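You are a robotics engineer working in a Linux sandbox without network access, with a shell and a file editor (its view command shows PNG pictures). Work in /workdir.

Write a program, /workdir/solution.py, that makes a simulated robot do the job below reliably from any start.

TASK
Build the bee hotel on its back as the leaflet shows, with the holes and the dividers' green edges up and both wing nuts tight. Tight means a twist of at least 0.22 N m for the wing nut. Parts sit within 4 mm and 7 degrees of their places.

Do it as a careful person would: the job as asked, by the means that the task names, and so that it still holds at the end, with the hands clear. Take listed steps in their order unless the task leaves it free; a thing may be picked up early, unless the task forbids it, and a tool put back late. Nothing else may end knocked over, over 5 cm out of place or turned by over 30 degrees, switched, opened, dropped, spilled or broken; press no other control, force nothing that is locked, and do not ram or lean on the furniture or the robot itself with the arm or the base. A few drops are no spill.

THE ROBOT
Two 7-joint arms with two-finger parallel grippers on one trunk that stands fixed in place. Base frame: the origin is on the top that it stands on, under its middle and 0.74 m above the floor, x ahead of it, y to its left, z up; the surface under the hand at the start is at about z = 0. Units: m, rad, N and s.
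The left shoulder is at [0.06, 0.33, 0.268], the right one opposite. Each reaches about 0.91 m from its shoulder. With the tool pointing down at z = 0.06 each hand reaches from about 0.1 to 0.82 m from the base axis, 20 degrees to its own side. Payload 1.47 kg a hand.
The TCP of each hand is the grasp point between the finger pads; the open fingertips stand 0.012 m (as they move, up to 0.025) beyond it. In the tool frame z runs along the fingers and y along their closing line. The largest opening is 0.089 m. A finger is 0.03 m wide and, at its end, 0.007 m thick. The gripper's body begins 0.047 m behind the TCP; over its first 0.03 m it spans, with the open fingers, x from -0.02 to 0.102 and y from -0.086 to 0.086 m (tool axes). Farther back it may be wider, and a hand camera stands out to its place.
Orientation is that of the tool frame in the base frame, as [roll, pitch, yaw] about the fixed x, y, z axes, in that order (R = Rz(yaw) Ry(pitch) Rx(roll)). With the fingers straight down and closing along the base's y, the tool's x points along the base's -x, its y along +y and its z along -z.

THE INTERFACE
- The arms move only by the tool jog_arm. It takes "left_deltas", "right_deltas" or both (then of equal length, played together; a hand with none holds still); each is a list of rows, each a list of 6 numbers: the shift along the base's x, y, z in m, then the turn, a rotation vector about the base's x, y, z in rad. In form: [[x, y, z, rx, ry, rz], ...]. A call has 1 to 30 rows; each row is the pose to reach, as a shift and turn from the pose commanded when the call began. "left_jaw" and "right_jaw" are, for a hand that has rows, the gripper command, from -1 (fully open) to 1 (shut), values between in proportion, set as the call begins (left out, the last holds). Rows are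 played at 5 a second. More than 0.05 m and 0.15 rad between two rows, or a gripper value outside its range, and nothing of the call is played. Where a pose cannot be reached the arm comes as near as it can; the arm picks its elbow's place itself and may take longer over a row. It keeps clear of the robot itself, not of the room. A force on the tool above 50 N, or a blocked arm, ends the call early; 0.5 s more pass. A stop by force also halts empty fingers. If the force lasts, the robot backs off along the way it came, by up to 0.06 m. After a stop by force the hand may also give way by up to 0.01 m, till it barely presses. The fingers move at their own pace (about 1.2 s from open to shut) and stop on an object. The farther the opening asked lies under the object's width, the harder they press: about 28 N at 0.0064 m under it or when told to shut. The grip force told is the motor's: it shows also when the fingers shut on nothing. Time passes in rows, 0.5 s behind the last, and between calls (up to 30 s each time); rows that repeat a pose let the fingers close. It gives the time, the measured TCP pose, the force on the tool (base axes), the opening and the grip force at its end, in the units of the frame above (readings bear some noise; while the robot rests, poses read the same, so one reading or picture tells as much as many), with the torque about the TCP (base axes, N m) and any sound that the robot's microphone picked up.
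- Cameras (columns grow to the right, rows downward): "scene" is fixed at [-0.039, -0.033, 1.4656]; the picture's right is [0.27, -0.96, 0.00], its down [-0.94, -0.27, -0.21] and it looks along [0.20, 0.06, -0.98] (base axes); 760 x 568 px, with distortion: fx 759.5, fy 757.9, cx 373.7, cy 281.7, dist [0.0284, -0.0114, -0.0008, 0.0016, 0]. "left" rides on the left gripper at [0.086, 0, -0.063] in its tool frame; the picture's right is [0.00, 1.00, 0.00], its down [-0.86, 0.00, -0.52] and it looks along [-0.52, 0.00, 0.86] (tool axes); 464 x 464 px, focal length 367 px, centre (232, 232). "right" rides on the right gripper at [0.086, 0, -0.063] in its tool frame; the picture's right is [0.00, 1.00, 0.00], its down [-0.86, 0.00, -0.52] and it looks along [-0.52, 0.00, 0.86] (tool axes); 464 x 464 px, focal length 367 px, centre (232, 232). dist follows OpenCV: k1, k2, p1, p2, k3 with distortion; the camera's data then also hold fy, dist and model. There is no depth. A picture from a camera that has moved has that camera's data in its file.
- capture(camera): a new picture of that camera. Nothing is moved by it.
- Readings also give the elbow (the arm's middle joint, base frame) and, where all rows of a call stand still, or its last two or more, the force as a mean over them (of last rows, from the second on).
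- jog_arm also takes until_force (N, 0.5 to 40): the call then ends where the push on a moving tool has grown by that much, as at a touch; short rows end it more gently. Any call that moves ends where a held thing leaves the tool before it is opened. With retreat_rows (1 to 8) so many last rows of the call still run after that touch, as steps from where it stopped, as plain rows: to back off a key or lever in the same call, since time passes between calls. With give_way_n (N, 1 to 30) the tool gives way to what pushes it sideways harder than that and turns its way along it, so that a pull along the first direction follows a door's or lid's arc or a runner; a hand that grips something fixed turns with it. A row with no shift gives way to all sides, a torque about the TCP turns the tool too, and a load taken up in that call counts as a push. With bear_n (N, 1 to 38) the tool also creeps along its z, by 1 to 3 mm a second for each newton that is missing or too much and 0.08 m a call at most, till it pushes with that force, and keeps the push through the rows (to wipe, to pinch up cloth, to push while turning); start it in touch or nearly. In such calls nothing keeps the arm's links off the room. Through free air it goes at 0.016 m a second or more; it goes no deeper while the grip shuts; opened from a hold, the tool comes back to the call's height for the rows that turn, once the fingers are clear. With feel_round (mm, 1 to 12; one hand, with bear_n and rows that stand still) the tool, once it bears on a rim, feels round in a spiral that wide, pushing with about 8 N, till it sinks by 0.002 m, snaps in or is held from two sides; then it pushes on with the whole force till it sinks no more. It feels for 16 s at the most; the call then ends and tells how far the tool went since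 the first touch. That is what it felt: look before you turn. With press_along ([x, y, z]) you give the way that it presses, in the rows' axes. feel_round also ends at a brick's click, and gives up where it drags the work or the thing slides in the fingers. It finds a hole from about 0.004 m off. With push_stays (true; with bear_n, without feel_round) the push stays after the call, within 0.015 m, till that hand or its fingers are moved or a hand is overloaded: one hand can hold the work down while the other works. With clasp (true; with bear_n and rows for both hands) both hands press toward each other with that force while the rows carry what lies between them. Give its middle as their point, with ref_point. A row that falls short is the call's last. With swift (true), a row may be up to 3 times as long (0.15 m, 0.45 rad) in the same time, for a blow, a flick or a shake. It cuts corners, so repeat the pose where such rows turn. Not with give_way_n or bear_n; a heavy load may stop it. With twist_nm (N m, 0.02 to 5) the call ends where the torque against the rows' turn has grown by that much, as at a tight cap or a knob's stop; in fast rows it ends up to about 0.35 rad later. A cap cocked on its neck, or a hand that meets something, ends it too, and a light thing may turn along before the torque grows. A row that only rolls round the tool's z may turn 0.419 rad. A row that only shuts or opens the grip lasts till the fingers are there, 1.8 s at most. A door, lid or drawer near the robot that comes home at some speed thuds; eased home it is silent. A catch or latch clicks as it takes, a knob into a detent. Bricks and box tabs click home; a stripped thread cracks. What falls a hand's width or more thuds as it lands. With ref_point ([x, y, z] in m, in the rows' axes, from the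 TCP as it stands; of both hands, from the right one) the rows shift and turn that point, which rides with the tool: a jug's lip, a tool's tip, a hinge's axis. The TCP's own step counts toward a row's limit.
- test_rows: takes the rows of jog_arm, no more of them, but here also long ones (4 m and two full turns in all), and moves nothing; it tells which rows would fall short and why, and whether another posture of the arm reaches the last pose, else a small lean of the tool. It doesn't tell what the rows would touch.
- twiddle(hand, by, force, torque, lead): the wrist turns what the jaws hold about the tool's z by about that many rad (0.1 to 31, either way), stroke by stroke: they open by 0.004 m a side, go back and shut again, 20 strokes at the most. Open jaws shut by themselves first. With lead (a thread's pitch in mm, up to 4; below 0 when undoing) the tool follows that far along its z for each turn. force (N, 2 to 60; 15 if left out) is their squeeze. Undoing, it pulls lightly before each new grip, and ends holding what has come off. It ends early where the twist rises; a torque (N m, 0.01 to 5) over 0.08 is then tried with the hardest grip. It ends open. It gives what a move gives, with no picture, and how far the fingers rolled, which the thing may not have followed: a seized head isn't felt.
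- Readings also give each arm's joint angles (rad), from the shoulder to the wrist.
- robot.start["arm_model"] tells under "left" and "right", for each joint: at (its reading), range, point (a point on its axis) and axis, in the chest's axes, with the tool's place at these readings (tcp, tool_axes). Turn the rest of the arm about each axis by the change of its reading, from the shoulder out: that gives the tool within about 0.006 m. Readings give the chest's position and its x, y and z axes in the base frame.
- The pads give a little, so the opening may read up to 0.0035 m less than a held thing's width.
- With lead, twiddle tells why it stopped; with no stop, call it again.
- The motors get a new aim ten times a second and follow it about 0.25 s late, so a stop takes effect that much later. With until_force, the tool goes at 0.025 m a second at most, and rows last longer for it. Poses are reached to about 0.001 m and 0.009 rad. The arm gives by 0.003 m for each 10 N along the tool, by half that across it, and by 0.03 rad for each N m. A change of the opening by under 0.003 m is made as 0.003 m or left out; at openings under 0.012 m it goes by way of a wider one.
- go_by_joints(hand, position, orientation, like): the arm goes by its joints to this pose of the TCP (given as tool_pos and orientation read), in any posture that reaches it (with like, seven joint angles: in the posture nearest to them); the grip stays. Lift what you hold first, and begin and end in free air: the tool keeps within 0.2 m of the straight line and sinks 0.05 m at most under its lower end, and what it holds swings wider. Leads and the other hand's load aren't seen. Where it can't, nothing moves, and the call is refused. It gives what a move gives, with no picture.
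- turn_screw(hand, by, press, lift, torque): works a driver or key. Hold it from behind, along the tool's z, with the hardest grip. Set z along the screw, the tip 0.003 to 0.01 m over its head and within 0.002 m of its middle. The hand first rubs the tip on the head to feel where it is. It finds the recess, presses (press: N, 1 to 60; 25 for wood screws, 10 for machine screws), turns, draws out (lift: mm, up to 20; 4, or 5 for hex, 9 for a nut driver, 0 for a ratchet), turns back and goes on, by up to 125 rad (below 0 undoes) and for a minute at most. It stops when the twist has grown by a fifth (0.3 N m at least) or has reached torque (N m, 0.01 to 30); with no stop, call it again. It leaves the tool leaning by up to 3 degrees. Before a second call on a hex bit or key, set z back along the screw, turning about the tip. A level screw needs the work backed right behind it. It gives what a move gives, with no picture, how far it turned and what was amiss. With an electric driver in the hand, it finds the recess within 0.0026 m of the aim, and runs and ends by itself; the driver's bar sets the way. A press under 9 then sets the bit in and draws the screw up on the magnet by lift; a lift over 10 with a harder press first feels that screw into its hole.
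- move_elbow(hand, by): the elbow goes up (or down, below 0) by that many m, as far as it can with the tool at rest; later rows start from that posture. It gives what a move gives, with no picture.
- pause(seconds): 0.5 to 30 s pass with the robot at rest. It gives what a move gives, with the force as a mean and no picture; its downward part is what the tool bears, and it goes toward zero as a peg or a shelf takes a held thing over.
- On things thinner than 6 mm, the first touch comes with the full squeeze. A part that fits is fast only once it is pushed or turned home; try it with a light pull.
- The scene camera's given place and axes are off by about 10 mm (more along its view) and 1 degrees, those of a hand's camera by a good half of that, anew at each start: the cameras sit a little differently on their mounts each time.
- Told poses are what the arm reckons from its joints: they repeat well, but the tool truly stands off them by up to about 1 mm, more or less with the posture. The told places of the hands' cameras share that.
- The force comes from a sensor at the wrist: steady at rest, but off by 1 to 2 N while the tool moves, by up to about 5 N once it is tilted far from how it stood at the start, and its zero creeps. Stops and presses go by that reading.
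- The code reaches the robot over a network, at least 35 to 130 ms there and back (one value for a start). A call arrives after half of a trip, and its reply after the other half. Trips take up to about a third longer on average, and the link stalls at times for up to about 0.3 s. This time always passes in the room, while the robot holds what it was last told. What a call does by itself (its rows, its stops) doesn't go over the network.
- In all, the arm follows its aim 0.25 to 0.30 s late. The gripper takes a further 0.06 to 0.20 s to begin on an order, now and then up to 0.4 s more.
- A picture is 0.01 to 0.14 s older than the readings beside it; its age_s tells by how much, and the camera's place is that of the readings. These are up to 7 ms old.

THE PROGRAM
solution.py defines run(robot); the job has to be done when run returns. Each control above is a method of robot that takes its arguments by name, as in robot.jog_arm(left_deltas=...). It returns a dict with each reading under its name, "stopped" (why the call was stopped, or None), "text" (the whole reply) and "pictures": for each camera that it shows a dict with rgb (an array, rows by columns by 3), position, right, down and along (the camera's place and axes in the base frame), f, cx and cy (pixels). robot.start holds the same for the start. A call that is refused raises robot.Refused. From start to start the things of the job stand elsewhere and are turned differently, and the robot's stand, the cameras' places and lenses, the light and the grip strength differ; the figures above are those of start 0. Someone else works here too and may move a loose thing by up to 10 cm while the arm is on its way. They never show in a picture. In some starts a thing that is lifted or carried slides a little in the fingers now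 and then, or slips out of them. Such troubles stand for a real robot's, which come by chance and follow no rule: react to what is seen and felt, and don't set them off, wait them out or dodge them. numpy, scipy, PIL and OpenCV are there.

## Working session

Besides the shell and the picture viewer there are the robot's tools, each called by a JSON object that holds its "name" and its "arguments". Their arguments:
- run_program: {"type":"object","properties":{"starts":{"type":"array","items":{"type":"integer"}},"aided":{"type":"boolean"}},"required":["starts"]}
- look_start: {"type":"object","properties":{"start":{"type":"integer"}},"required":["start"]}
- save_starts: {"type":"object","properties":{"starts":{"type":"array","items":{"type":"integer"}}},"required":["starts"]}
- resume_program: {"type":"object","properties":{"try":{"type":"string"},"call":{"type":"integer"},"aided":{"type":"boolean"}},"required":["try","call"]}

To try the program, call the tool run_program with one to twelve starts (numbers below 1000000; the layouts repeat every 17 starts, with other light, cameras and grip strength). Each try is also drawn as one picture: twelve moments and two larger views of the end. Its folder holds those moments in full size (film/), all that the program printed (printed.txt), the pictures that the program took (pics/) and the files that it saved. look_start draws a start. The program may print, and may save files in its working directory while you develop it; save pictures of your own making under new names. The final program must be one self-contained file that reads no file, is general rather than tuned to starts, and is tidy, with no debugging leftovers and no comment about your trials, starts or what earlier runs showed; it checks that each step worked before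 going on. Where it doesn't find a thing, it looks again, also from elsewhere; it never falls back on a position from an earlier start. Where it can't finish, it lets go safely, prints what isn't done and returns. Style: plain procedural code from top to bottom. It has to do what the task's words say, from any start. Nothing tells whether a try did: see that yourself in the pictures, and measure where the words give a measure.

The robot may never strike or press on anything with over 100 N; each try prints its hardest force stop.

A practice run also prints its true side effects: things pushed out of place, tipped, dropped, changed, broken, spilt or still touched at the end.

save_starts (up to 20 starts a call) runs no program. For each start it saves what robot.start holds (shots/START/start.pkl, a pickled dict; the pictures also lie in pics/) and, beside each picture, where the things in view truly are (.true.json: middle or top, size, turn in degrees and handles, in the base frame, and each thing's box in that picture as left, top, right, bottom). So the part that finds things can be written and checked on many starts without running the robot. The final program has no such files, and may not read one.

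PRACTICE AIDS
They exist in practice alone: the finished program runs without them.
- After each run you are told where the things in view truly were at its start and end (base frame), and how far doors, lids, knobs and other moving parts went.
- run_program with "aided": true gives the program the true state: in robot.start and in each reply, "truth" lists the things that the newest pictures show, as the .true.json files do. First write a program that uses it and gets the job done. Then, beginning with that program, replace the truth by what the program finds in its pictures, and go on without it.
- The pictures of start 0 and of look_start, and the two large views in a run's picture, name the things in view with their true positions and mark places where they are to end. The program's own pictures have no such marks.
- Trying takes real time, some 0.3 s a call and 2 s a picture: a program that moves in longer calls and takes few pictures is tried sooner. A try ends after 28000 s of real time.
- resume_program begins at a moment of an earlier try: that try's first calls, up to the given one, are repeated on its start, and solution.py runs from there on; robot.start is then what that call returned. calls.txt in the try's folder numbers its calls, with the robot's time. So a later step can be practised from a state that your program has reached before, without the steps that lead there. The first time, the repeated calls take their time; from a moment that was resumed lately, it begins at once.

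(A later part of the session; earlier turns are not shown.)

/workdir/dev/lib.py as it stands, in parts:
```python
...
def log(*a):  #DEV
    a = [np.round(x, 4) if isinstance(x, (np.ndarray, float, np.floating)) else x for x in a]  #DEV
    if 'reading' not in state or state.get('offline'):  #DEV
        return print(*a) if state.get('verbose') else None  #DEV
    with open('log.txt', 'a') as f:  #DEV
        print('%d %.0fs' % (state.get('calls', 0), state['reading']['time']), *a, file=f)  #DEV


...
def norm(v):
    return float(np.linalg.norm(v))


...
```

{"name": "run_program", "arguments": {"starts": [17,18,19,20,21,22,23,24,25,26,27,28], "aided": true}}

```text
start 17: the program ran to its end; ended at 918 s after 595 calls; force stops 0; side effects: none; picture: runs/028_start17/film.png
truly, at the start (base frame, m): hotel case middle [0.408, 0.051, 0.053], turned -87.0 degrees; long divider middle [0.318, 0.35, 0.039], turned -90.0 degrees; short divider middle [0.242, 0.35, 0.039], turned -90.0 degrees; short divider middle [0.28, 0.35, 0.039], turned -90.0 degrees; drilled block middle [0.203, 0.121, 0.033], turned 138.0 degrees; drilled block middle [0.512, -0.115, 0.033], turned -31.0 degrees; drilled log middle [0.254, -0.283, 0.033], turned -4.0 degrees; drilled log middle [0.364, -0.208, 0.033], turned -82.0 degrees; cane bundle middle [0.272, -0.195, 0.033], turned 85.0 degrees; cane bundle middle [0.147, -0.131, 0.033], turned -136.0 degrees; mesh guard middle [0.45, 0.432, 0.01], turned 97.0 degrees; wing nut middle [0.217, -0.047, 0.008], turned -136.0 degrees; wing nut middle [0.312, -0.359, 0.008], turned 93.0 degrees; leaflet middle [0.659, 0.16, 0.133], turned -88.0 degrees
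truly, at the end (base frame, m): hotel case middle [0.408, 0.051, 0.053], turned -88.0 degrees; long divider middle [0.377, 0.05, 0.041], turned -87.0 degrees; short divider middle [0.378, 0.021, 0.041], turned -177.0 degrees; short divider middle [0.376, 0.078, 0.041], turned -178.0 degrees; drilled block middle [0.401, 0.105, 0.041], turned -177.0 degrees; drilled block middle [0.352, -0.008, 0.041], turned 4.0 degrees; drilled log middle [0.409, -0.006, 0.041], turned 28.0 degrees; drilled log middle [0.346, 0.105, 0.041], turned -27.0 degrees; cane bundle middle [0.405, 0.051, 0.041], turned 87.0 degrees; cane bundle middle [0.348, 0.05, 0.041], turned -86.0 degrees; mesh guard middle [0.377, 0.049, 0.086], turned -87.0 degrees; wing nut middle [0.373, 0.154, 0.106], turned -114.0 degrees; wing nut middle [0.381, -0.054, 0.106], turned 140.0 degrees

start 18: the program ran to its end; ended at 882 s after 566 calls; force stops 0; side effects: none; picture: runs/028_start18/film.png
truly, at the start (base frame, m): hotel case middle [0.353, 0.007, 0.053], turned -101.0 degrees; long divider middle [0.268, 0.3, 0.039], turned -90.0 degrees; short divider middle [0.192, 0.3, 0.039], turned -90.0 degrees; short divider middle [0.23, 0.3, 0.039], turned -90.0 degrees; drilled block middle [0.294, -0.214, 0.033], turned 20.0 degrees; drilled block middle [0.171, 0.084, 0.033], turned 130.0 degrees; drilled log middle [0.173, -0.223, 0.033], turned 126.0 degrees; drilled log middle [0.193, -0.377, 0.033], turned -101.0 degrees; cane bundle middle [0.412, -0.383, 0.033], turned 145.0 degrees; cane bundle middle [0.374, -0.248, 0.033], turned -110.0 degrees; mesh guard middle [0.497, 0.399, 0.01], turned -63.0 degrees; wing nut middle [0.076, 0.191, 0.008], turned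 -145.0 degrees; wing nut middle [0.164, 0.018, 0.008], turned -158.0 degrees; leaflet middle [0.593, 0.01, 0.133], turned -92.0 degrees
truly, at the end (base frame, m): hotel case middle [0.353, 0.006, 0.053], turned -101.0 degrees; long divider middle [0.323, 0.012, 0.041], turned -101.0 degrees; short divider middle [0.329, 0.04, 0.041], turned 169.0 degrees; short divider middle [0.318, -0.015, 0.041], turned 169.0 degrees; drilled block middle [0.361, 0.061, 0.041], turned 79.0 degrees; drilled block middle [0.285, -0.038, 0.041], turned 169.0 degrees; drilled log middle [0.338, -0.049, 0.041], turned 139.0 degrees; drilled log middle [0.307, 0.073, 0.041], turned -41.0 degrees; cane bundle middle [0.349, 0.007, 0.041], turned -167.0 degrees; cane bundle middle [0.295, 0.019, 0.041], turned -43.0 degrees; mesh guard middle [0.323, 0.012, 0.086], turned -101.0 degrees; wing nut middle [0.303, -0.09, 0.106], turned 143.0 degrees; wing nut middle [0.343, 0.114, 0.106], turned -99.0 degrees

start 19: the program ran to its end; ended at 946 s after 582 calls; force stops 0; side effects: none; picture: runs/028_start19/film.png
truly, at the start (base frame, m): hotel case middle [0.361, -0.081, 0.053], turned -92.0 degrees; long divider middle [0.318, 0.15, 0.039], turned -90.0 degrees; short divider middle [0.242, 0.15, 0.039], turned -90.0 degrees; short divider middle [0.28, 0.15, 0.039], turned -90.0 degrees; drilled block middle [0.39, -0.518, 0.033], turned -117.0 degrees; drilled block middle [0.14, -0.427, 0.033], turned -59.0 degrees; drilled log middle [0.157, -0.05, 0.033], turned 64.0 degrees; drilled log middle [0.408, -0.369, 0.033], turned -149.0 degrees; cane bundle middle [0.2, -0.212, 0.033], turned 39.0 degrees; cane bundle middle [0.386, -0.263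, 0.033], turned -154.0 degrees; mesh guard middle [0.434, 0.265, 0.01], turned -87.0 degrees; wing nut middle [0.268, -0.251, 0.008], turned -88.0 degrees; wing nut middle [0.268, -0.346, 0.008], turned -96.0 degrees; leaflet middle [0.646, -0.059, 0.133], turned -89.0 degrees
truly, at the end (base frame, m): hotel case middle [0.361, -0.084, 0.053], turned -95.0 degrees; long divider middle [0.33, -0.081, 0.041], turned -95.0 degrees; short divider middle [0.328, -0.109, 0.041], turned 176.0 degrees; short divider middle [0.333, -0.054, 0.041], turned 175.0 degrees; drilled block middle [0.299, -0.135, 0.041], turned -5.0 degrees; drilled block middle [0.363, -0.027, 0.041], turned -4.0 degrees; drilled log middle [0.307, -0.024, 0.041], turned 26.0 degrees; drilled log middle [0.353, -0.14, 0.041], turned -90.0 degrees; cane bundle middle [0.358, -0.083, 0.041], turned 25.0 degrees; cane bundle middle [0.301, -0.08, 0.041], turned -158.0 degrees; mesh guard middle [0.33, -0.082, 0.086], turned -95.0 degrees; wing nut middle [0.322, -0.185, 0.106], turned 95.0 degrees; wing nut middle [0.338, 0.022, 0.106], turned -70.0 degrees

start 20: the program ran to its end; ended at 1060 s after 715 calls; force stops 0; side effects: none; picture: runs/028_start20/film.png
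truly, at the start (base frame, m): hotel case middle [0.4, 0.068, 0.053], turned -82.0 degrees; long divider middle [0.318, 0.35, 0.039], turned -90.0 degrees; short divider middle [0.242, 0.35, 0.039], turned -90.0 degrees; short divider middle [0.28, 0.35, 0.039], turned -90.0 degrees; drilled block middle [0.236, 0.206, 0.033], turned 67.0 degrees; drilled block middle [0.135, -0.197, 0.033], turned 11.0 degrees; drilled log middle [0.238, 0.017, 0.033], turned 19.0 degrees; drilled log middle [0.477, -0.185, 0.033], turned -131.0 degrees; cane bundle middle [0.274, -0.23, 0.033], turned -175.0 degrees; cane bundle middle [0.544, -0.325, 0.033], turned -70.0 degrees; mesh guard middle [0.434, 0.517, 0.01], turned 94.0 degrees; wing nut middle [0.382, -0.34, 0.008], turned -129.0 degrees; leaflet middle [0.655, 0.2, 0.133], turned -88.0 degrees
truly, at the end (base frame, m): hotel case middle [0.4, 0.068, 0.053], turned -82.0 degrees; long divider middle [0.369, 0.064, 0.041], turned -82.0 degrees; short divider middle [0.373, 0.036, 0.041], turned -172.0 degrees; short divider middle [0.365, 0.091, 0.041], turned -172.0 degrees; drilled block middle [0.349, 0.003, 0.041], turned 98.0 degrees; drilled block middle [0.389, 0.124, 0.041], turned -172.0 degrees; drilled log middle [0.405, 0.011, 0.041], turned 31.0 degrees; drilled log middle [0.334, 0.116, 0.041], turned -76.0 degrees; cane bundle middle [0.341, 0.059, 0.041], turned -148.0 degrees; cane bundle middle [0.397, 0.068, 0.041], turned -16.0 degrees; mesh guard middle [0.369, 0.062, 0.086], turned -82.0 degrees; wing nut middle [0.384, -0.04, 0.106], turned 162.0 degrees; wing nut middle [0.355, 0.166, 0.106], turned -166.0 degrees

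start 21: the program ran to its end; ended at 451 s after 294 calls; force stops 0; side effects: none; picture: runs/028_start21/film.png
truly, at the start (base frame, m): hotel case middle [0.387, 0.114, 0.053], turned 158.0 degrees; long divider middle [0.318, 0.35, 0.039], turned -90.0 degrees; short divider middle [0.242, 0.35, 0.039], turned -90.0 degrees; short divider middle [0.28, 0.35, 0.039], turned -90.0 degrees; drilled block middle [0.231, -0.113, 0.033], turned 54.0 degrees; drilled block middle [0.457, -0.075, 0.033], turned -140.0 degrees; drilled log middle [0.407, -0.195, 0.033], turned 75.0 degrees; drilled log middle [0.169, -0.295, 0.033], turned -24.0 degrees; cane bundle middle [0.389, -0.369, 0.033], turned -137.0 degrees; cane bundle middle [0.498, -0.281, 0.033], turned 142.0 degrees; mesh guard middle [0.496, 0.403, 0.01], turned -98.0 degrees; wing nut middle [0.259, -0.269, 0.008], turned 48.0 degrees; wing nut middle [0.158, 0.037, 0.008], turned -101.0 degrees; leaflet middle [0.648, 0.052, 0.133], turned -90.0 degrees
truly, at the end (base frame, m): hotel case middle [0.255, 0.318, 0.075], turned 179.0 degrees; long divider middle [0.255, 0.348, 0.063], turned 179.0 degrees; short divider middle [0.227, 0.349, 0.063], turned -91.0 degrees; short divider middle [0.282, 0.342, 0.106], turned -91.0 degrees; drilled block middle [0.231, -0.113, 0.033], turned 54.0 degrees; drilled block middle [0.457, -0.075, 0.033], turned -140.0 degrees; drilled log middle [0.407, -0.195, 0.033], turned 75.0 degrees; drilled log middle [0.169, -0.295, 0.033], turned -24.0 degrees; cane bundle middle [0.389, -0.369, 0.033], turned -137.0 degrees; cane bundle middle [0.498, -0.281, 0.033], turned 142.0 degrees; mesh guard middle [0.496, 0.403, 0.01], turned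 -98.0 degrees; wing nut middle [0.259, -0.269, 0.008], turned 48.0 degrees; wing nut middle [0.158, 0.037, 0.008], turned -101.0 degrees
Not finished: the short divider is not where it was. Still to be fitted: short divider, block, block, log, log, cane bundle, cane bundle, guard, wing nut, wing nut.

start 22: the program ran to its end; ended at 901 s after 590 calls; force stops 0; side effects: none; picture: runs/028_start22/film.png
truly, at the start (base frame, m): hotel case middle [0.278, 0.126, 0.053], turned -171.0 degrees; long divider middle [0.318, 0.35, 0.039], turned -90.0 degrees; short divider middle [0.242, 0.35, 0.039], turned -90.0 degrees; short divider middle [0.28, 0.35, 0.039], turned -90.0 degrees; drilled block middle [0.317, -0.059, 0.033], turned -163.0 degrees; drilled block middle [0.123, -0.099, 0.033], turned 147.0 degrees; drilled log middle [0.49, 0.11, 0.033], turned 173.0 degrees; drilled log middle [0.316, -0.265, 0.033], turned -174.0 degrees; cane bundle middle [0.437, -0.186, 0.033], turned 48.0 degrees; cane bundle middle [0.469, -0.033, 0.033], turned 85.0 degrees; mesh guard middle [0.56, 0.465, 0.01], turned -148.0 degrees; wing nut middle [0.405, -0.3, 0.008], turned -80.0 degrees; wing nut middle [0.233, -0.361, 0.008], turned 43.0 degrees; leaflet middle [0.671, 0.108, 0.133], turned -92.0 degrees
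truly, at the end (base frame, m): hotel case middle [0.28, 0.127, 0.053], turned -172.0 degrees; long divider middle [0.276, 0.158, 0.041], turned -172.0 degrees; short divider middle [0.248, 0.154, 0.041], turned -82.0 degrees; short divider middle [0.303, 0.162, 0.041], turned -82.0 degrees; drilled block middle [0.334, 0.137, 0.041], turned -173.0 degrees; drilled block middle [0.217, 0.178, 0.041], turned 100.0 degrees; drilled log middle [0.225, 0.122, 0.041], turned -108.0 degrees; drilled log middle [0.327, 0.193, 0.041], turned -172.0 degrees; cane bundle middle [0.279, 0.13, 0.041], turned 72.0 degrees; cane bundle middle [0.272, 0.185, 0.041], turned 124.0 degrees; mesh guard middle [0.277, 0.157, 0.086], turned -172.0 degrees; wing nut middle [0.379, 0.172, 0.106], turned 136.0 degrees; wing nut middle [0.173, 0.144, 0.106], turned 99.0 degrees

start 23: the program ran to its end; ended at 833 s after 622 calls; force stops 0; side effects: none; picture: runs/028_start23/film.png
truly, at the start (base frame, m): hotel case middle [0.22, 0.06, 0.053], turned -13.0 degrees; long divider middle [0.318, 0.35, 0.039], turned -90.0 degrees; short divider middle [0.242, 0.35, 0.039], turned -90.0 degrees; short divider middle [0.28, 0.35, 0.039], turned -90.0 degrees; drilled block middle [0.367, -0.219, 0.033], turned 164.0 degrees; drilled block middle [0.435, -0.058, 0.033], turned 151.0 degrees; drilled log middle [0.252, -0.152, 0.033], turned 151.0 degrees; drilled log middle [0.406, -0.346, 0.033], turned 68.0 degrees; cane bundle middle [0.341, -0.128, 0.033], turned 39.0 degrees; cane bundle middle [0.23, -0.271, 0.033], turned -102.0 degrees; mesh guard middle [0.572, 0.469, 0.01], turned -158.0 degrees; wing nut middle [0.514, -0.225, 0.008], turned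 -119.0 degrees; wing nut middle [0.126, -0.122, 0.008], turned -38.0 degrees; leaflet middle [0.656, 0.133, 0.133], turned -91.0 degrees
truly, at the end (base frame, m): hotel case middle [0.228, 0.07, 0.053], turned -9.0 degrees; long divider middle [0.222, 0.039, 0.041], turned -8.0 degrees; short divider middle [0.196, 0.044, 0.041], turned -99.0 degrees; short divider middle [0.25, 0.035, 0.041], turned -99.0 degrees; drilled block middle [0.171, 0.074, 0.041], turned 171.0 degrees; drilled block middle [0.274, 0.003, 0.041], turned 173.0 degrees; drilled log middle [0.283, 0.059, 0.041], turned 175.0 degrees; drilled log middle [0.164, 0.02, 0.041], turned 167.0 degrees; cane bundle middle [0.218, 0.012, 0.041], turned 51.0 degrees; cane bundle middle [0.293, -0.259, 0.024], turned -83.0 degrees; mesh guard middle [0.572, 0.469, 0.01], turned -158.0 degrees; wing nut middle [0.514, -0.225, 0.008], turned -119.0 degrees; wing nut middle [0.126, -0.122, 0.008], turned -38.0 degrees; leaflet middle [0.656, 0.133, 0.133], turned -91.0 degrees
Not finished: no cane bundle is to be seen. Still to be fitted: cane bundle, guard, wing nut, wing nut.

start 24: the program ran to its end; ended at 882 s after 538 calls; force stops 0; side effects: none; picture: runs/028_start24/film.png
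truly, at the start (base frame, m): hotel case middle [0.241, 0.043, 0.053], turned 116.0 degrees; long divider middle [0.318, 0.3, 0.039], turned -90.0 degrees; short divider middle [0.242, 0.3, 0.039], turned -90.0 degrees; short divider middle [0.28, 0.3, 0.039], turned -90.0 degrees; drilled block middle [0.321, -0.368, 0.033], turned -144.0 degrees; drilled block middle [0.411, -0.213, 0.033], turned 118.0 degrees; drilled log middle [0.168, -0.27, 0.033], turned -2.0 degrees; drilled log middle [0.585, -0.311, 0.033], turned 98.0 degrees; cane bundle middle [0.427, -0.139, 0.033], turned 0.0 degrees; cane bundle middle [0.498, 0.082, 0.033], turned 102.0 degrees; mesh guard middle [0.44, 0.355, 0.01], turned -88.0 degrees; wing nut middle [0.467, -0.043, 0.008], turned 151.0 degrees; wing nut middle [0.279, -0.277, 0.008], turned 167.0 degrees; leaflet middle [0.655, 0.01, 0.133], turned -93.0 degrees
truly, at the end (base frame, m): hotel case middle [0.241, 0.045, 0.053], turned 114.0 degrees; short divider middle [0.281, 0.033, 0.041], turned -155.0 degrees; short divider middle [0.257, 0.084, 0.041], turned 24.0 degrees; drilled block middle [0.271, 0.12, 0.041], turned -63.0 degrees; drilled block middle [0.267, -0.006, 0.041], turned -65.0 degrees; drilled log middle [0.318, 0.017, 0.041], turned 51.0 degrees; drilled log middle [0.221, 0.097, 0.041], turned 174.0 degrees; cane bundle middle [0.245, 0.046, 0.041], turned 49.0 degrees; cane bundle middle [0.293, 0.069, 0.041], turned 110.0 degrees; mesh guard middle [0.27, 0.057, 0.086], turned 114.0 degrees; wing nut middle [0.226, 0.152, 0.106], turned -91.0 degrees; wing nut middle [0.312, -0.037, 0.106], turned -3.0 degrees

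start 25: the program ran to its end; ended at 962 s after 617 calls; force stops 0; side effects: none; picture: runs/028_start25/film.png
truly, at the start (base frame, m): hotel case middle [0.331, 0.152, 0.053], turned -72.0 degrees; long divider middle [0.268, 0.4, 0.039], turned -90.0 degrees; short divider middle [0.192, 0.4, 0.039], turned -90.0 degrees; short divider middle [0.23, 0.4, 0.039], turned -90.0 degrees; drilled block middle [0.35, -0.297, 0.033], turned 173.0 degrees; drilled block middle [0.161, 0.115, 0.033], turned -77.0 degrees; drilled log middle [0.373, -0.128, 0.033], turned 3.0 degrees; drilled log middle [0.405, -0.049, 0.033], turned 105.0 degrees; cane bundle middle [0.263, -0.17, 0.033], turned -80.0 degrees; cane bundle middle [0.187, -0.162, 0.033], turned -120.0 degrees; mesh guard middle [0.506, 0.516, 0.01], turned -163.0 degrees; leaflet middle [0.589, 0.084, 0.133], turned -85.0 degrees
truly, at the end (base frame, m): hotel case middle [0.33, 0.154, 0.053], turned -73.0 degrees; short divider middle [0.292, 0.172, 0.041], turned -164.0 degrees; short divider middle [0.309, 0.118, 0.041], turned -163.0 degrees; drilled block middle [0.31, 0.205, 0.041], turned -74.0 degrees; drilled block middle [0.291, 0.085, 0.041], turned -164.0 degrees; drilled log middle [0.258, 0.19, 0.041], turned 41.0 degrees; drilled log middle [0.344, 0.098, 0.041], turned 101.0 degrees; cane bundle middle [0.326, 0.152, 0.041], turned -78.0 degrees; cane bundle middle [0.273, 0.136, 0.041], turned -134.0 degrees; mesh guard middle [0.3, 0.144, 0.086], turned 107.0 degrees; wing nut middle [0.27, 0.244, 0.106], turned -101.0 degrees; wing nut middle [0.331, 0.045, 0.106], turned 170.0 degrees

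start 26: the program ran to its end; ended at 901 s after 578 calls; force stops 0; side effects: none; picture: runs/028_start26/film.png
truly, at the start (base frame, m): hotel case middle [0.421, 0.014, 0.053], turned -93.0 degrees; long divider middle [0.318, 0.25, 0.039], turned -90.0 degrees; short divider middle [0.242, 0.25, 0.039], turned -90.0 degrees; short divider middle [0.28, 0.25, 0.039], turned -90.0 degrees; drilled block middle [0.319, -0.267, 0.033], turned -126.0 degrees; drilled block middle [0.223, 0.084, 0.033], turned 139.0 degrees; drilled log middle [0.098, -0.052, 0.033], turned 161.0 degrees; drilled log middle [0.274, -0.378, 0.033], turned 72.0 degrees; cane bundle middle [0.186, -0.048, 0.033], turned -102.0 degrees; cane bundle middle [0.555, -0.381, 0.033], turned 120.0 degrees; mesh guard middle [0.547, 0.3, 0.01], turned -135.0 degrees; wing nut middle [0.351, -0.178, 0.008], turned 179.0 degrees; wing nut middle [0.462, -0.154, 0.008], turned -176.0 degrees; leaflet middle [0.657, -0.116, 0.133], turned -94.0 degrees
truly, at the end (base frame, m): hotel case middle [0.421, 0.014, 0.053], turned -94.0 degrees; long divider middle [0.39, 0.017, 0.041], turned -94.0 degrees; short divider middle [0.387, -0.012, 0.041], turned 175.0 degrees; short divider middle [0.392, 0.044, 0.041], turned 175.0 degrees; drilled block middle [0.422, 0.069, 0.041], turned -94.0 degrees; drilled block middle [0.359, -0.038, 0.041], turned 176.0 degrees; drilled log middle [0.412, -0.042, 0.041], turned 88.0 degrees; drilled log middle [0.366, 0.075, 0.041], turned 146.0 degrees; cane bundle middle [0.418, 0.014, 0.041], turned -154.0 degrees; cane bundle middle [0.362, 0.018, 0.041], turned -90.0 degrees; mesh guard middle [0.391, 0.016, 0.086], turned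 86.0 degrees; wing nut middle [0.397, 0.12, 0.106], turned -165.0 degrees; wing nut middle [0.382, -0.088, 0.106], turned 122.0 degrees

start 27: the program ran to its end; ended at 871 s after 541 calls; force stops 0; side effects: none; picture: runs/028_start27/film.png
truly, at the start (base frame, m): hotel case middle [0.385, 0.023, 0.053], turned -87.0 degrees; long divider middle [0.318, 0.25, 0.039], turned -90.0 degrees; short divider middle [0.242, 0.25, 0.039], turned -90.0 degrees; short divider middle [0.28, 0.25, 0.039], turned -90.0 degrees; drilled block middle [0.613, -0.258, 0.033], turned -175.0 degrees; drilled block middle [0.212, -0.341, 0.033], turned -161.0 degrees; drilled log middle [0.545, -0.236, 0.033], turned 86.0 degrees; drilled log middle [0.146, -0.131, 0.033], turned -148.0 degrees; cane bundle middle [0.328, -0.3, 0.033], turned -131.0 degrees; cane bundle middle [0.343, -0.183, 0.033], turned 66.0 degrees; mesh guard middle [0.445, 0.309, 0.01], turned -93.0 degrees; wing nut middle [0.252, -0.143, 0.008], turned 123.0 degrees; wing nut middle [0.203, 0.086, 0.008], turned 71.0 degrees; leaflet middle [0.637, 0.05, 0.133], turned -90.0 degrees
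truly, at the end (base frame, m): hotel case middle [0.386, 0.022, 0.053], turned -87.0 degrees; long divider middle [0.354, 0.022, 0.041], turned -88.0 degrees; short divider middle [0.356, -0.006, 0.041], turned -177.0 degrees; short divider middle [0.354, 0.049, 0.041], turned -177.0 degrees; drilled block middle [0.329, -0.037, 0.041], turned -88.0 degrees; drilled block middle [0.38, 0.079, 0.041], turned -88.0 degrees; drilled log middle [0.324, 0.076, 0.041], turned 153.0 degrees; drilled log middle [0.385, -0.035, 0.041], turned -152.0 degrees; cane bundle middle [0.382, 0.022, 0.041], turned -83.0 degrees; cane bundle middle [0.326, 0.02, 0.041], turned 98.0 degrees; mesh guard middle [0.355, 0.021, 0.086], turned -88.0 degrees; wing nut middle [0.35, 0.125, 0.106], turned 5.0 degrees; wing nut middle [0.359, -0.083, 0.106], turned 124.0 degrees

start 28: the program ran to its end; ended at 834 s after 541 calls; force stops 0; side effects: none; picture: runs/028_start28/film.png
truly, at the start (base frame, m): hotel case middle [0.382, 0.117, 0.053], turned -89.0 degrees; long divider middle [0.318, 0.35, 0.039], turned -90.0 degrees; short divider middle [0.242, 0.35, 0.039], turned -90.0 degrees; short divider middle [0.28, 0.35, 0.039], turned -90.0 degrees; drilled block middle [0.208, -0.02, 0.033], turned 38.0 degrees; drilled block middle [0.371, -0.133, 0.033], turned 102.0 degrees; drilled log middle [0.147, -0.113, 0.033], turned 17.0 degrees; drilled log middle [0.316, -0.215, 0.033], turned 64.0 degrees; cane bundle middle [0.57, -0.245, 0.033], turned -175.0 degrees; cane bundle middle [0.405, -0.275, 0.033], turned -152.0 degrees; mesh guard middle [0.454, 0.407, 0.01], turned -93.0 degrees; wing nut middle [0.386, -0.032, 0.008], turned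 159.0 degrees; wing nut middle [0.19, 0.17, 0.008], turned -36.0 degrees; leaflet middle [0.652, 0.161, 0.133], turned -89.0 degrees
truly, at the end (base frame, m): hotel case middle [0.381, 0.116, 0.053], turned -90.0 degrees; long divider middle [0.351, 0.116, 0.041], turned -89.0 degrees; short divider middle [0.351, 0.088, 0.041], turned -180.0 degrees; short divider middle [0.35, 0.144, 0.041], turned -179.0 degrees; drilled block middle [0.378, 0.171, 0.041], turned 90.0 degrees; drilled block middle [0.325, 0.059, 0.041], turned -179.0 degrees; drilled log middle [0.322, 0.171, 0.041], turned 36.0 degrees; drilled log middle [0.378, 0.058, 0.041], turned 95.0 degrees; cane bundle middle [0.378, 0.115, 0.041], turned -150.0 degrees; cane bundle middle [0.321, 0.116, 0.041], turned -83.0 degrees; mesh guard middle [0.351, 0.115, 0.086], turned 90.0 degrees; wing nut middle [0.35, 0.219, 0.106], turned 3.0 degrees; wing nut middle [0.351, 0.011, 0.106], turned 85.0 degrees
```

```bash
cd /workdir/dev && python3 sum.py 028 | grep -v "not recog\|straighten\|no route" | cut -c1-175
```

```text
== 028_start17
   block right  | 136 222s near 0.032 0.0051 [-0.3276 -0.7416] 0.0587 TRUE [-20.9 76.5 0.5] yaw -6.2 tilt 0
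   block right  | 136 222s TROUBLE the block is not between the fingers
   block right  | 164 258s TROUBLE the block is not where it was
   cane bundle  | 272 411s in hand 1.0 [-0. 0. 2.6] [-0. 0. -2.9] width 0.0464 TRUE [-1.2 -0.3 0.3] yaw -0.4 tilt 1
   guard left c | 293 440s stop: stopped in row 6 (left hand): the held thing left the tool; the commanded pose is now the measured one
   guard left c | 293 440s TROUBLE the guard has slipped out of the fingers
   standing nut | 360 536s in hand 0.5647 [-0. 0. 0.] [-0. -0. -0.1] width 0.0371 TRUE [-0.8 1. 0.2] yaw 2.3 tilt 4
   standing nut | 378 560s in hand 0.5771 [0. 0. 0.] [-0. -0. 0.2] width 0.0371 TRUE [-0.6 -1.3 -0.3] yaw 2.4 tilt 4
   failed tests 1 ; last: 592 910s checkpoint 12
== 028_start18
   short divide | 131 219s in hand 0.8968 [-0.3 -0.1 1.7] [-0. 0. 0.1] width 0.0059 TRUE [ 0. -0.5 0.4] yaw -0.2 tilt 0
   block right  | 143 237s near 0.032 0.0294 [-1.2264 -0.1952] 0.0244 TRUE [-25. 49.5 0.5] yaw 2.7 tilt 0
   block right  | 143 237s TROUBLE the block is not between the fingers
   block right  | 171 274s TROUBLE the block is not where it was
   cane bundle  | 276 418s in hand 1.0 [0.5 0. 2.9] [ 0. -0. 2.8] width 0.0465 TRUE [ 0.3 -0.2 1. ] yaw -0.5 tilt 0
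   guard left c | 301 456s in hand 0.6891 [-0.9 0. 2.5] [0. 3.2 0.1] width 0.0201 TRUE [0.4 0.9 0.4] yaw -0.1 tilt 3
   failed tests 4 ; last: 563 875s checkpoint 12
== 028_start19
   short divide | 120 204s in hand 0.8524 [-13.1 0. 12.6] [ 0. -0. -0.1] width 0.0059 TRUE [-0.8 -0.4 0.1] yaw 0.1 tilt 5
   block right  | 164 273s in hand 0.9861 [ 8.3 -0. 15.3] [ 0. -0. -0.2] width 0.0473 TRUE [ 0.3 -0.3 -0.2] yaw -0.6 tilt 0
   cane bundle  | 230 368s in hand 1.0 [-0.1 -0. 1.8] [-0. 0. 2.1] width 0.0464 TRUE [-0.4 -1.3 -0.1] yaw -0.4 tilt 1
   lying nut le | 299 473s stop: stopped in row 17 (left hand): the held thing left the tool; the commanded pose is now the measured one
   lying nut le | 299 473s TROUBLE the lying nut has slipped out of the fingers
   standing nut | 334 529s in hand 0.8518 [-2. 0.4 0. ] [-0. -0. 6.9] width 0.0373 TRUE [ 1.1 -0.6 1.6] yaw 6.6 tilt 6
   nut on both | 467 749s stop: stopped in row 15 (left hand): the held thing left the tool; the commanded pose is now the measured one
   nut on both | 467 749s TROUBLE the nut on both wings has slipped out of the fingers
   failed tests 0 ; last: 579 938s checkpoint 12
== 028_start20
   short divide | 122 200s in hand 0.9097 [-0.5 0.2 2.7] [-0. -0. -0.2] width 0.0061 TRUE [-1.5 0.4 2.8] yaw -0.6 tilt 0
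   cane bundle  | 228 346s near 0.032 0.0598 [0.6117 3.3611] -0.0857 TRUE [38.1 32.4 0.5] yaw 13.3 tilt 0
   cane bundle  | 228 346s TROUBLE the cane bundle is not between the fingers
   cane bundle  | 256 385s TROUBLE the cane bundle is not where it was
   guard left c | 298 444s in hand 0.5084 [-1.6 0.1 1.7] [ 0. -0. 0.1] width 0.0199 TRUE [ 0.1 -0.7 -3.2] yaw 0.6 tilt 5
   guard left c | 300 446s in hand 0.557 [-0. 0.1 1. ] [-0. 2.4 -0.1] width 0.0199 TRUE [ 0. -0.8 -1.1] yaw -0.1 tilt 5
   lying nut le | 322 477s stop: stopped in row 1 (left hand): the held thing left the tool; the commanded pose is now the measured one
   lying nut le | 322 477s TROUBLE the lying nut has slipped out of the fingers
   nut on its | 478 719s TROUBLE the grip on the nut on its left wing is not as it should be
   nut on its | 485 728s TROUBLE the nut on its left wing does not stand as it did
   standing nut | 502 749s in hand 0.5944 [-2.4 0.2 0. ] [0. 0. 6.3] width 0.0372 TRUE [ 1.7 -1.6 2.2] yaw 6.4 tilt 6
   standing nut | 504 751s in hand 0.7246 [-0.6 0.5 0. ] [-0. 0. 3.5] width 0.0372 TRUE [ 2.1 -1.9 1.9] yaw 10.4 tilt 6
   standing nut | 506 752s in hand 0.7352 [-0. -0. 0.] [ 0. 0. -0.2] width 0.0372 TRUE [ 2.4 -2. 1.8] yaw 9.4 tilt 6
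   standing nut | 510 754s in hand 0.7366 [0.1 0. 0. ] [-0. 0. 0.2] width 0.0372 TRUE [ 2.3 -2.2 2.1] yaw 10.2 tilt 6
   standing nut | 593 866s TROUBLE the wing nut does not catch the thread
   standing nut | 597 877s NOTE put back [0.1036 0.2978 0.2034]
   failed tests 0 ; last: 712 1055s checkpoint 12
== 028_start21
   long divider | 78 137s in hand 0.9892 [-9.2 -0. 16.5] [ 0. -0. 0.5] width 0.0059 TRUE [-0.6 -0.9 0.7] yaw 0.4 tilt 1
   short divide | 100 168s in hand 0.962 [-2.5 -0.1 2.7] [-0. 0. 0.1] width 0.0059 TRUE [ 0.4 -0.8 -0.2] yaw 0.0 tilt 4
   short divide | 104 175s down: short by 28.4817 force [ 2.4 -1.3 -2.6]
   short divide | 112 184s down: short by 51.0219 force [ 2.8 -0.9 0. ]
   short divide | 116 187s in hand 0.9616 [-1.4 0.1 6.2] [ 0. -0. -0.5] width 0.0059 TRUE [-0.7 -1.8 1.5] yaw 0.1 tilt 7
   short divide | 116 187s case 0.338 [-0.3266 -1.5849] -0.8055 TRUE [-2.7 -1. 48.5] yaw 1.5 tilt 6
   short divide | 122 198s TROUBLE the short divider does not go into its place
   short divide | 129 216s NOTE put back [-0.1064 0.4203 11.1055]
   short divide | 131 220s NOTE put back [ 1.5936 0.0203 13.5055]
   short divide | 133 224s NOTE put back [-1.2064 -0.1797 12.0055]
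   short divide | 135 228s NOTE put back [ 2.5936 -0.0797 9.7055]
   short divide | 137 232s NOTE put back [-2.5064 0.2203 9.6055]
   short divide | 149 244s near 0.032 0.9448 [-0.0208 0.0331] 0.001 TRUE [ 2.7 -0.4 0. ] yaw -0.1 tilt 4
   short divide | 151 248s near 0 0.8349 [ 0.1051 -0.0624] 0.0013 TRUE [ 2.7 -0.5 0. ] yaw -0.2 tilt 4
   short divide | 161 260s down: short by 61.029 force [ 2.4 -0.7 2.1]
   short divide | 189 293s in hand 0.924 [-3.1 -0.1 3.5] [ 0. -0. 0.1] width 0.0059 TRUE [ 0.3 -1.2 1.3] yaw 0.3 tilt 4
   short divide | 191 298s down: short by 34.5723 force [ 2.6 -0.9 -3.2]
   short divide | 195 301s case 0.2751 [ 3.1775 -6.9849] -0.8556 TRUE [ 3.5 -10.1 70.5] yaw 0.4 tilt 5
   short divide | 207 319s TROUBLE the case is not where it was
   short divide | 212 333s fell short [ 0.0173 0.004 -0.0183] [-0.0143 0.0301 -0.0061] [0.698, 0.621, 0.571, 1.789, -0.272, 0.283, -0.255]
   short divide | 213 336s fell short [-0.0161 -0.0045 0.0162] [ 0.0137 -0.0321 0.0063] [0.353, 0.302, 0.867, 2.004, -0.017, 0.431, -0.433]
   short divide | 216 342s fell short [ 0.0122 0.0021 -0.0134] [-0.008 0.0241 -0.0021] [0.976, 0.557, 0.283, 1.801, 0.215, 0.269, -0.6]
   short divide | 218 345s NOTE put back [-0.1 2.1 39.3317]
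   short divide | 220 347s NOTE put back [ 1.4 1. 36.6317]
   short divide | 222 349s NOTE put back [ 0.1 -0.6 37.0317]
   short divide | 224 351s NOTE put back [ 1.3 0.3 36.7317]
   short divide | 226 352s NOTE put back [-0.5 -0.7 37.0317]
   short divide | 235 362s TROUBLE the short divider is not where it was
   short divide | 255 394s TROUBLE the short divider is not where it was
   short divide | 273 420s TROUBLE the short divider is not where it was
   short divide | 291 447s TROUBLE the short divider is not where it was
   failed tests 0 ; last: 291 447s checkpoint 2
== 028_start22
   standing nut | 342 496s TROUBLE the hand has no room to turn the wing nut
   standing nut | 489 739s in hand 0.8668 [ 0.6 -0. 0. ] [-0. 2.6 -0.8] width 0.0376 TRUE [ 1.6 -1.1 -1.3] yaw -1.3 tilt 3
   failed tests 8 ; last: 587 894s checkpoint 12
== 028_start23
   long divider | 76 129s in hand 0.8126 [-3. -0. 3.] [-0. -0. -0.1] width 0.006 TRUE [-1.3 -0.4 -1.6] yaw -0.1 tilt 2
   long divider | 80 138s down: short by 3.7524 force [-0.7 0.2 0.1]
   long divider | 84 141s in hand 0.7966 [-0. -0. -0.1] [-0. -0. 0.] width 0.006 TRUE [-0.4 -0.1 -2.6] yaw -0.0 tilt 2
   long divider | 88 147s down: short by 61.0687 force [ 1. 0.4 -0.5]
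   long divider | 92 149s in hand 0.8177 [ 0. -0.2 -0. ] [ 0. -0. 0.1] width 0.006 TRUE [-0.5 0.7 -2.4] yaw 0.1 tilt 2
   long divider | 96 154s down: short by 61.2576 force [ 1.7 -0.4 -0.2]
   long divider | 97 155s TROUBLE the long divider does not go into its place
   long divider | 101 164s NOTE put back [-0.9873 0.083 4.0334]
   short divide | 143 218s in hand 0.791 [ 0.9 -0.7 -8.8] [ 0. -0. -0.2] width 0.006 TRUE [ 2.3 3.5 -7.5] yaw -0.8 tilt 0
   short divide | 145 220s in hand 0.7186 [ 0.2 0.1 -0.1] [-0. 0. -0.1] width 0.006 TRUE [ 1.4 3.6 -7.8] yaw 0.1 tilt 1
   short divide | 147 222s down: short by 72.3512 force [-0.1 0.8 -0.2]
   short divide | 151 224s in hand 0.6795 [ 1.5 -0.5 -2.3] [-0. -0. 0.7] width 0.006 TRUE [ 2.9 4.9 -9. ] yaw 0.1 tilt 3
   short divide | 151 224s case 0.9418 [0.5388 4.0223] 0.7303 TRUE [ 0.4 -0.1 0.5] yaw 0.2 tilt 0
   short divide | 153 226s in hand 0.6492 [ 0.2 -0. -0.5] [-0. -0. 0.] width 0.006 TRUE [ 2.9 4.5 -9.5] yaw 0.5 tilt 4
   short divide | 155 231s down: short by 39.775 force [-0.1 -0.1 -0.7]
   short divide | 159 234s in hand 0.5098 [ 3.2 -2.5 -21.8] [-0. 0. 2.9] width 0.006 TRUE [ 6.2 15.1 -14.3] yaw 2.7 tilt 28
   short divide | 161 236s in hand 0.4477 [ 0.2 -0.5 -5.7] [-0. -0. -0.] width 0.006 TRUE [ 7.6 19.1 -19.1] yaw 3.7 tilt 28
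   short divide | 161 236s TROUBLE the short divider does not sit in the fingers as it should
   short divide | 163 239s fell short [ 0.0127 0.0019 -0.0088] [-0.0061 0.017 0.0007] [0.876, 0.681, 0.429, 1.794, -0.243, 0.188, -0.258]
   short divide | 164 241s fell short [-0.0122 -0.0018 0.0093] [ 0.0074 -0.0181 0.0036] [0.394, 0.188, 0.853, 2.101, 0.129, 0.403, -0.532]
   short divide | 169 250s NOTE put back [-2.2652 3.6143 44.0561]
   short divide | 171 251s NOTE put back [ 2.5348 -0.3857 45.1561]
   short divide | 173 253s NOTE put back [-1.8652 0.2143 44.2561]
   short divide | 175 255s NOTE put back [ 3.2348 0.5143 44.9561]
   short divide | 177 257s NOTE put back [-3.8652 -1.1857 41.5561]
   short divide | 192 271s near 0.032 0.6821 [-0.1494 0.1117] -0.001 TRUE [-3. -0.4 0. ] yaw 0.1 tilt 6
   short divide | 194 274s near 0 0.6457 [ 0.1139 -0.2048] 0.0003 TRUE [-3.2 -0.5 0. ] yaw 0.1 tilt 6
   short divide | 200 281s in hand 0.7392 [-2.2 -0.7 -6.2] [-0. -0. -0.1] width 0.006 TRUE [ 1.5 3.1 -7.5] yaw -0.4 tilt 3
   short divide | 200 281s case 0.9289 [ 7.7737 -0.4374] 2.0467 TRUE [ 0.9 -0.5 0.5] yaw -0.3 tilt 0
   short divide | 202 283s in hand 0.7474 [-0.4 0.7 8.9] [ 0. -0. -0.3] width 0.006 TRUE [-0.6 -0. -0. ] yaw -0.4 tilt 2
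   short divide | 204 289s down: short by 23.4975 force [-0.5 0.1 -3.3]
   short divide | 212 298s down: short by 59.2027 force [-0.2 0.1 -0.4]
   short divide | 238 329s in hand 0.7603 [ 0.7 -0.6 -9.9] [-0. -0. -0.3] width 0.006 TRUE [ 1.6 3.8 -8.2] yaw 0.1 tilt 0
   short divide | 240 331s in hand 0.6873 [-3.9 0.8 13.5] [-0. -0. -0.2] width 0.006 TRUE [ 0.6 -0.8 0.5] yaw -0.9 tilt 5
   short divide | 244 337s down: short by 53.9126 force [0.3 0.2 0. ]
   short divide | 252 346s down: short by 34.4996 force [-0.5 -1.6 -2.6]
   short divide | 258 351s in hand 0.5669 [ 0. 0.2 -0.2] [ 0. 0. -0.3] width 0.006 TRUE [ 0.7 -0.6 0.4] yaw -0.7 tilt 5
   short divide | 260 356s down: short by 37.6811 force [-0.7 -0.8 -2.3]
   short divide | 261 358s TROUBLE the short divider does not go into its place
   short divide | 265 366s NOTE put back [0.3061 1.0793 2.5457]
   short divide | 285 388s in hand 0.7367 [ 2.2 -0.8 -9.7] [-0. -0. 0.1] width 0.006 TRUE [ 1.9 3.6 -8.4] yaw 0.2 tilt 0
   short divide | 287 390s in hand 0.7332 [ 0.3 0. -1.6] [ 0. 0. -0.2] width 0.006 TRUE [ 2.1 4.5 -9.4] yaw -0.5 tilt 1
   short divide | 289 393s down: short by 69.2579 force [ 0. -0.1 -0.1]
   short divide | 293 395s in hand 0.7698 [1.5 0.5 7. ] [-0. -0. 0.4] width 0.006 TRUE [ 0.6 1.6 -1.3] yaw 0.3 tilt 5
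   short divide | 293 395s case 0.9314 [0.8885 4.9831] 0.8565 TRUE [ 0.5 -0.3 0.5] yaw -0.6 tilt 0
   short divide | 297 400s down: short by 63.8613 force [-0.4 0.1 1.4]
   short divide | 305 407s down: short by 63.5012 force [-0.4 0. 0.5]
   short divide | 306 408s TROUBLE the short divider does not go into its place
   short divide | 310 415s NOTE put back [-0.1243 0.5231 6.4417]
   short divide | 333 452s in hand 0.8722 [-4.3 -0.4 19.2] [-0. -0. 0.6] width 0.006 TRUE [-0.4 2.9 3.9] yaw 0.6 tilt 8
   short divide | 335 453s in hand 0.9051 [ 0.2 0.1 -1.9] [-0. -0. 0.] width 0.006 TRUE [-0.2 1.7 2. ] yaw 0.7 tilt 8
   short divide | 337 457s down: short by 57.5749 force [ 0.6 -0.6 0.5]
   short divide | 341 459s in hand 0.897 [-0.4 -0.1 0.2] [-0. -0. 0.2] width 0.006 TRUE [0. 1.6 2.9] yaw 0.4 tilt 8
   short divide | 343 461s in hand 0.9286 [-0. 0. 0.1] [-0. 0. -0.] width 0.006 TRUE [0.1 1.6 2.4] yaw 0.6 tilt 8
   short divide | 345 466s down: short by 42.4702 force [-0.3 0.1 -5.3]
   short divide | 353 474s down: short by 62.4368 force [ 0.1 -0.9 0.9]
   short divide | 354 475s TROUBLE the short divider does not go into its place
   short divide | 359 487s NOTE put back [-0.4752 -0.2251 7.3108]
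   short divide | 361 491s NOTE put back [1.4248 0.5749 7.5108]
   short divide | 363 495s NOTE put back [-0.9752 -0.6251 7.0108]
   short divide | 365 499s NOTE put back [2.2248 0.6749 6.9108]
   block left c | 430 586s in hand 0.9813 [0.1 0. 3.2] [-0. 0. 0.1] width 0.0472 TRUE [0. 0.4 0.3] yaw -0.3 tilt 0
   cane bundle  | 518 708s stop: stopped in row 6 (right hand): the held thing left the tool; the commanded pose is now the measured one
   cane bundle  | 518 708s TROUBLE the cane bundle has slipped out of the fingers
   cane bundle  | 535 728s stop: stopped in row 7 (right hand): the held thing left the tool; the commanded pose is now the measured one
   cane bundle  | 535 728s TROUBLE the cane bundle has slipped out of the fingers
   cane bundle  | 622 833s TROUBLE no cane bundle is to be seen
   failed tests 0 ; last: 622 833s checkpoint 8
== 028_start24
   short divide | 98 166s in hand 0.9829 [-0.2 0.1 -2. ] [-0. 0. -0.1] width 0.0059 TRUE [ 0.1 0.7 -1.9] yaw 0.4 tilt 0
   short divide | 120 200s in hand 0.9708 [ 0.6 0. -2.2] [-0. 0. -0.1] width 0.0059 TRUE [-1.8 0.6 -1. ] yaw -0.1 tilt 0
   log right co | 210 343s case 0.7119 [-1.373 1.7945] 0.8318 TRUE [-0. 3. 0.5] yaw -0.4 tilt 0
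   failed tests 1 ; last: 535 874s checkpoint 12
== 028_start25
   long divider | 75 132s stop: stopped in row 7 (right hand): the held thing left the tool; the commanded pose is now the measured one
   long divider | 75 132s TROUBLE the long divider has slipped out of the fingers
   long divider | 98 166s in hand 0.8997 [-5.5 0.2 7.1] [-0. -0. -0.1] width 0.006 TRUE [ 0.2 -1.4 -2.9] yaw 0.1 tilt 2
   long divider | 102 170s down: short by 64.124 force [0.9 0.2 1. ]
   long divider | 106 173s in hand 0.903 [ 0.4 0.1 -0.8] [-0. 0. 0.] width 0.006 TRUE [ 0.8 -1.2 -2.9] yaw -0.2 tilt 3
   long divider | 108 174s in hand 0.889 [-0.1 -0. 0.1] [-0. 0. 0.] width 0.006 TRUE [ 0.9 -1.2 -3.3] yaw -0.2 tilt 3
   long divider | 110 178s down: short by 64.9172 force [ 0.5 -0.8 -0.1]
   long divider | 114 180s in hand 0.896 [ 0.5 0.1 -0.9] [-0. -0. -0.1] width 0.006 TRUE [ 0.6 -1.3 -4.5] yaw -0.3 tilt 4
   long divider | 116 182s in hand 0.8711 [-0.1 -0. 0.1] [-0. -0. -0.] width 0.006 TRUE [ 0.6 -1.4 -3.9] yaw -0.2 tilt 3
   long divider | 118 185s down: short by 65.4428 force [0.3 0.5 0.2]
   long divider | 119 186s TROUBLE the long divider does not go into its place
   long divider | 123 194s NOTE put back [-0.3427 -0.1447 6.7063]
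   failed tests 4 ; last: 614 954s checkpoint 12
== 028_start26
   log right co | 180 285s near 0.032 0.0966 [3.2476 0.2033] 0.0414 TRUE [ 89.3 -14.9 0.5] yaw 0.4 tilt 0
   log right co | 180 285s TROUBLE the log is not between the fingers
   log right co | 186 293s TROUBLE the log is not where it was
   failed tests 1 ; last: 575 894s checkpoint 12
== 028_start27
   failed tests 0 ; last: 538 866s checkpoint 12
== 028_start28
   standing nut | 322 481s in hand 0.7826 [ 0. -0. -0.] [-0. 0. 0.2] width 0.0376 TRUE [-0.2 -2.5 -0.4] yaw 1.2 tilt 1
   failed tests 0 ; last: 538 829s checkpoint 12
```

```bash
cd /workdir/dev && cat > slips.py <<'EOF'
import sys,re,glob
import numpy as np
for r in sorted(sum([glob.glob(f'/workdir/runs/{a}*') for a in sys.argv[1:]],[])):
    try: L=open(r+'/log.txt').read().splitlines()
    except: continue
    out=[];first=False;n=0
    for l in L:
        w=l.split()
        if len(w)>2 and w[2]=='pick':
            name=re.search(r'pick (.*?) (left|right) cost',l)[1]; lean=w[-1]; first=True; n+=1
        m=re.search(r'in hand (\S+) \[(.*?)\] \[(.*?)\]',l)
        if m and first:
            first=False; d=np.array(m[2].split(),float)
            if np.linalg.norm(d)>2.3: out.append(f'{name[:7]}/{float(lean):.2f}:{np.linalg.norm(d):.0f}{"?" if d[2]<0 else ""}')
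        if 'slipped out' in l and first: first=False; out.append(f'{name[:7]}/{float(lean):.2f}:OUT')
    if out: print(r.split('/')[-1],n,' '.join(out))
EOF
python3 slips.py 019 020 024 026 028; python3 tools.py 028_start23 3 1.0 141 143 151 238 240 333
```

```text
019_start8 3 short d/0.30:3?
020_start6 16 block/0.00:3
020_start7 16 block/0.00:3
020_start8 13 short d/0.55:4 short d/0.55:3?
024_start10 16 block/0.35:3
024_start11 14 block/0.00:12 log/0.00:7 lying n/0.30:2
024_start15 14 log/0.20:5
024_start16 15 block/0.20:2
024_start9 19 block/0.00:2
026_start16 19 short d/0.55:10 short d/0.55:5 lying n/0.00:OUT
026_start4 17 block/0.00:5 standin/0.00:OUT
026_start8 5 short d/0.55:3? block/0.00:OUT
028_start17 17 cane bu/0.00:3 guard/0.00:OUT
028_start18 16 cane bu/0.00:3 guard/0.00:3
028_start19 15 short d/0.55:18 block/0.50:17 lying n/0.00:OUT nut on /0.15:OUT
028_start20 19 short d/0.55:3 guard/0.00:2 lying n/0.00:OUT standin/0.00:2
028_start21 8 long di/0.55:19 short d/0.55:4
028_start23 16 long di/0.55:4 short d/0.55:9? short d/0.55:7? short d/0.55:10? short d/0.55:10? short d/0.55:20 block/0.00:3 cane bu/0.20:OUT cane bu/0.20:OUT
028_start25 16 long di/0.55:OUT long di/0.55:9Traceback (most recent call last):
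  File "/workdir/dev/tools.py", line 74, in <module>
    show(sys.argv[1],sys.argv[4:],int(sys.argv[2]),float(sys.argv[3]))
    ~~~~^^^^^^^^^^^^^^^^^^^^^^^^^^^^^^^^^^^^^^^^^^^^^^^^^^^^^^^^^^^^^^
  File "/workdir/dev/tools.py", line 68, in show
    v=loads(run,n); items=[(KINDS[t['kind']]['shape'],t['pose']) for t in state['things'] if KINDS[t['kind']]['shape']]
  File "/workdir/dev/tools.py", line 62, in loads
    f=glob.glob(f'/workdir/runs/{run}*/v{int(n):03d}_*.pkl')[0]; d=pickle.load(open(f,'rb'))
      ~~~~~~~~~~~~~~~~~~~~~~~~~~~~~~~~~~~~~~~~~~~~~~~~~~~~~~^^^
IndexError: list index out of range
```

```bash
cd /workdir/dev && ls ../runs/028_start23 | grep ^v | sed -n 28,44p | tr '\n' ' '; python3 tools.py 028_start23 3 1.0 143 151 238 240 333 76
```

```text
v110_right.pkl v113_right.pkl v115_right.pkl v121_right.pkl v123_right.pkl v129_right.pkl v132_right.pkl v135_right.pkl v137_right.pkl v143_right.pkl v145_right.pkl v151_right.pkl v153_right.pkl v159_right.pkl v161_right.pkl v186_right.pkl v189_right.pkl 
```

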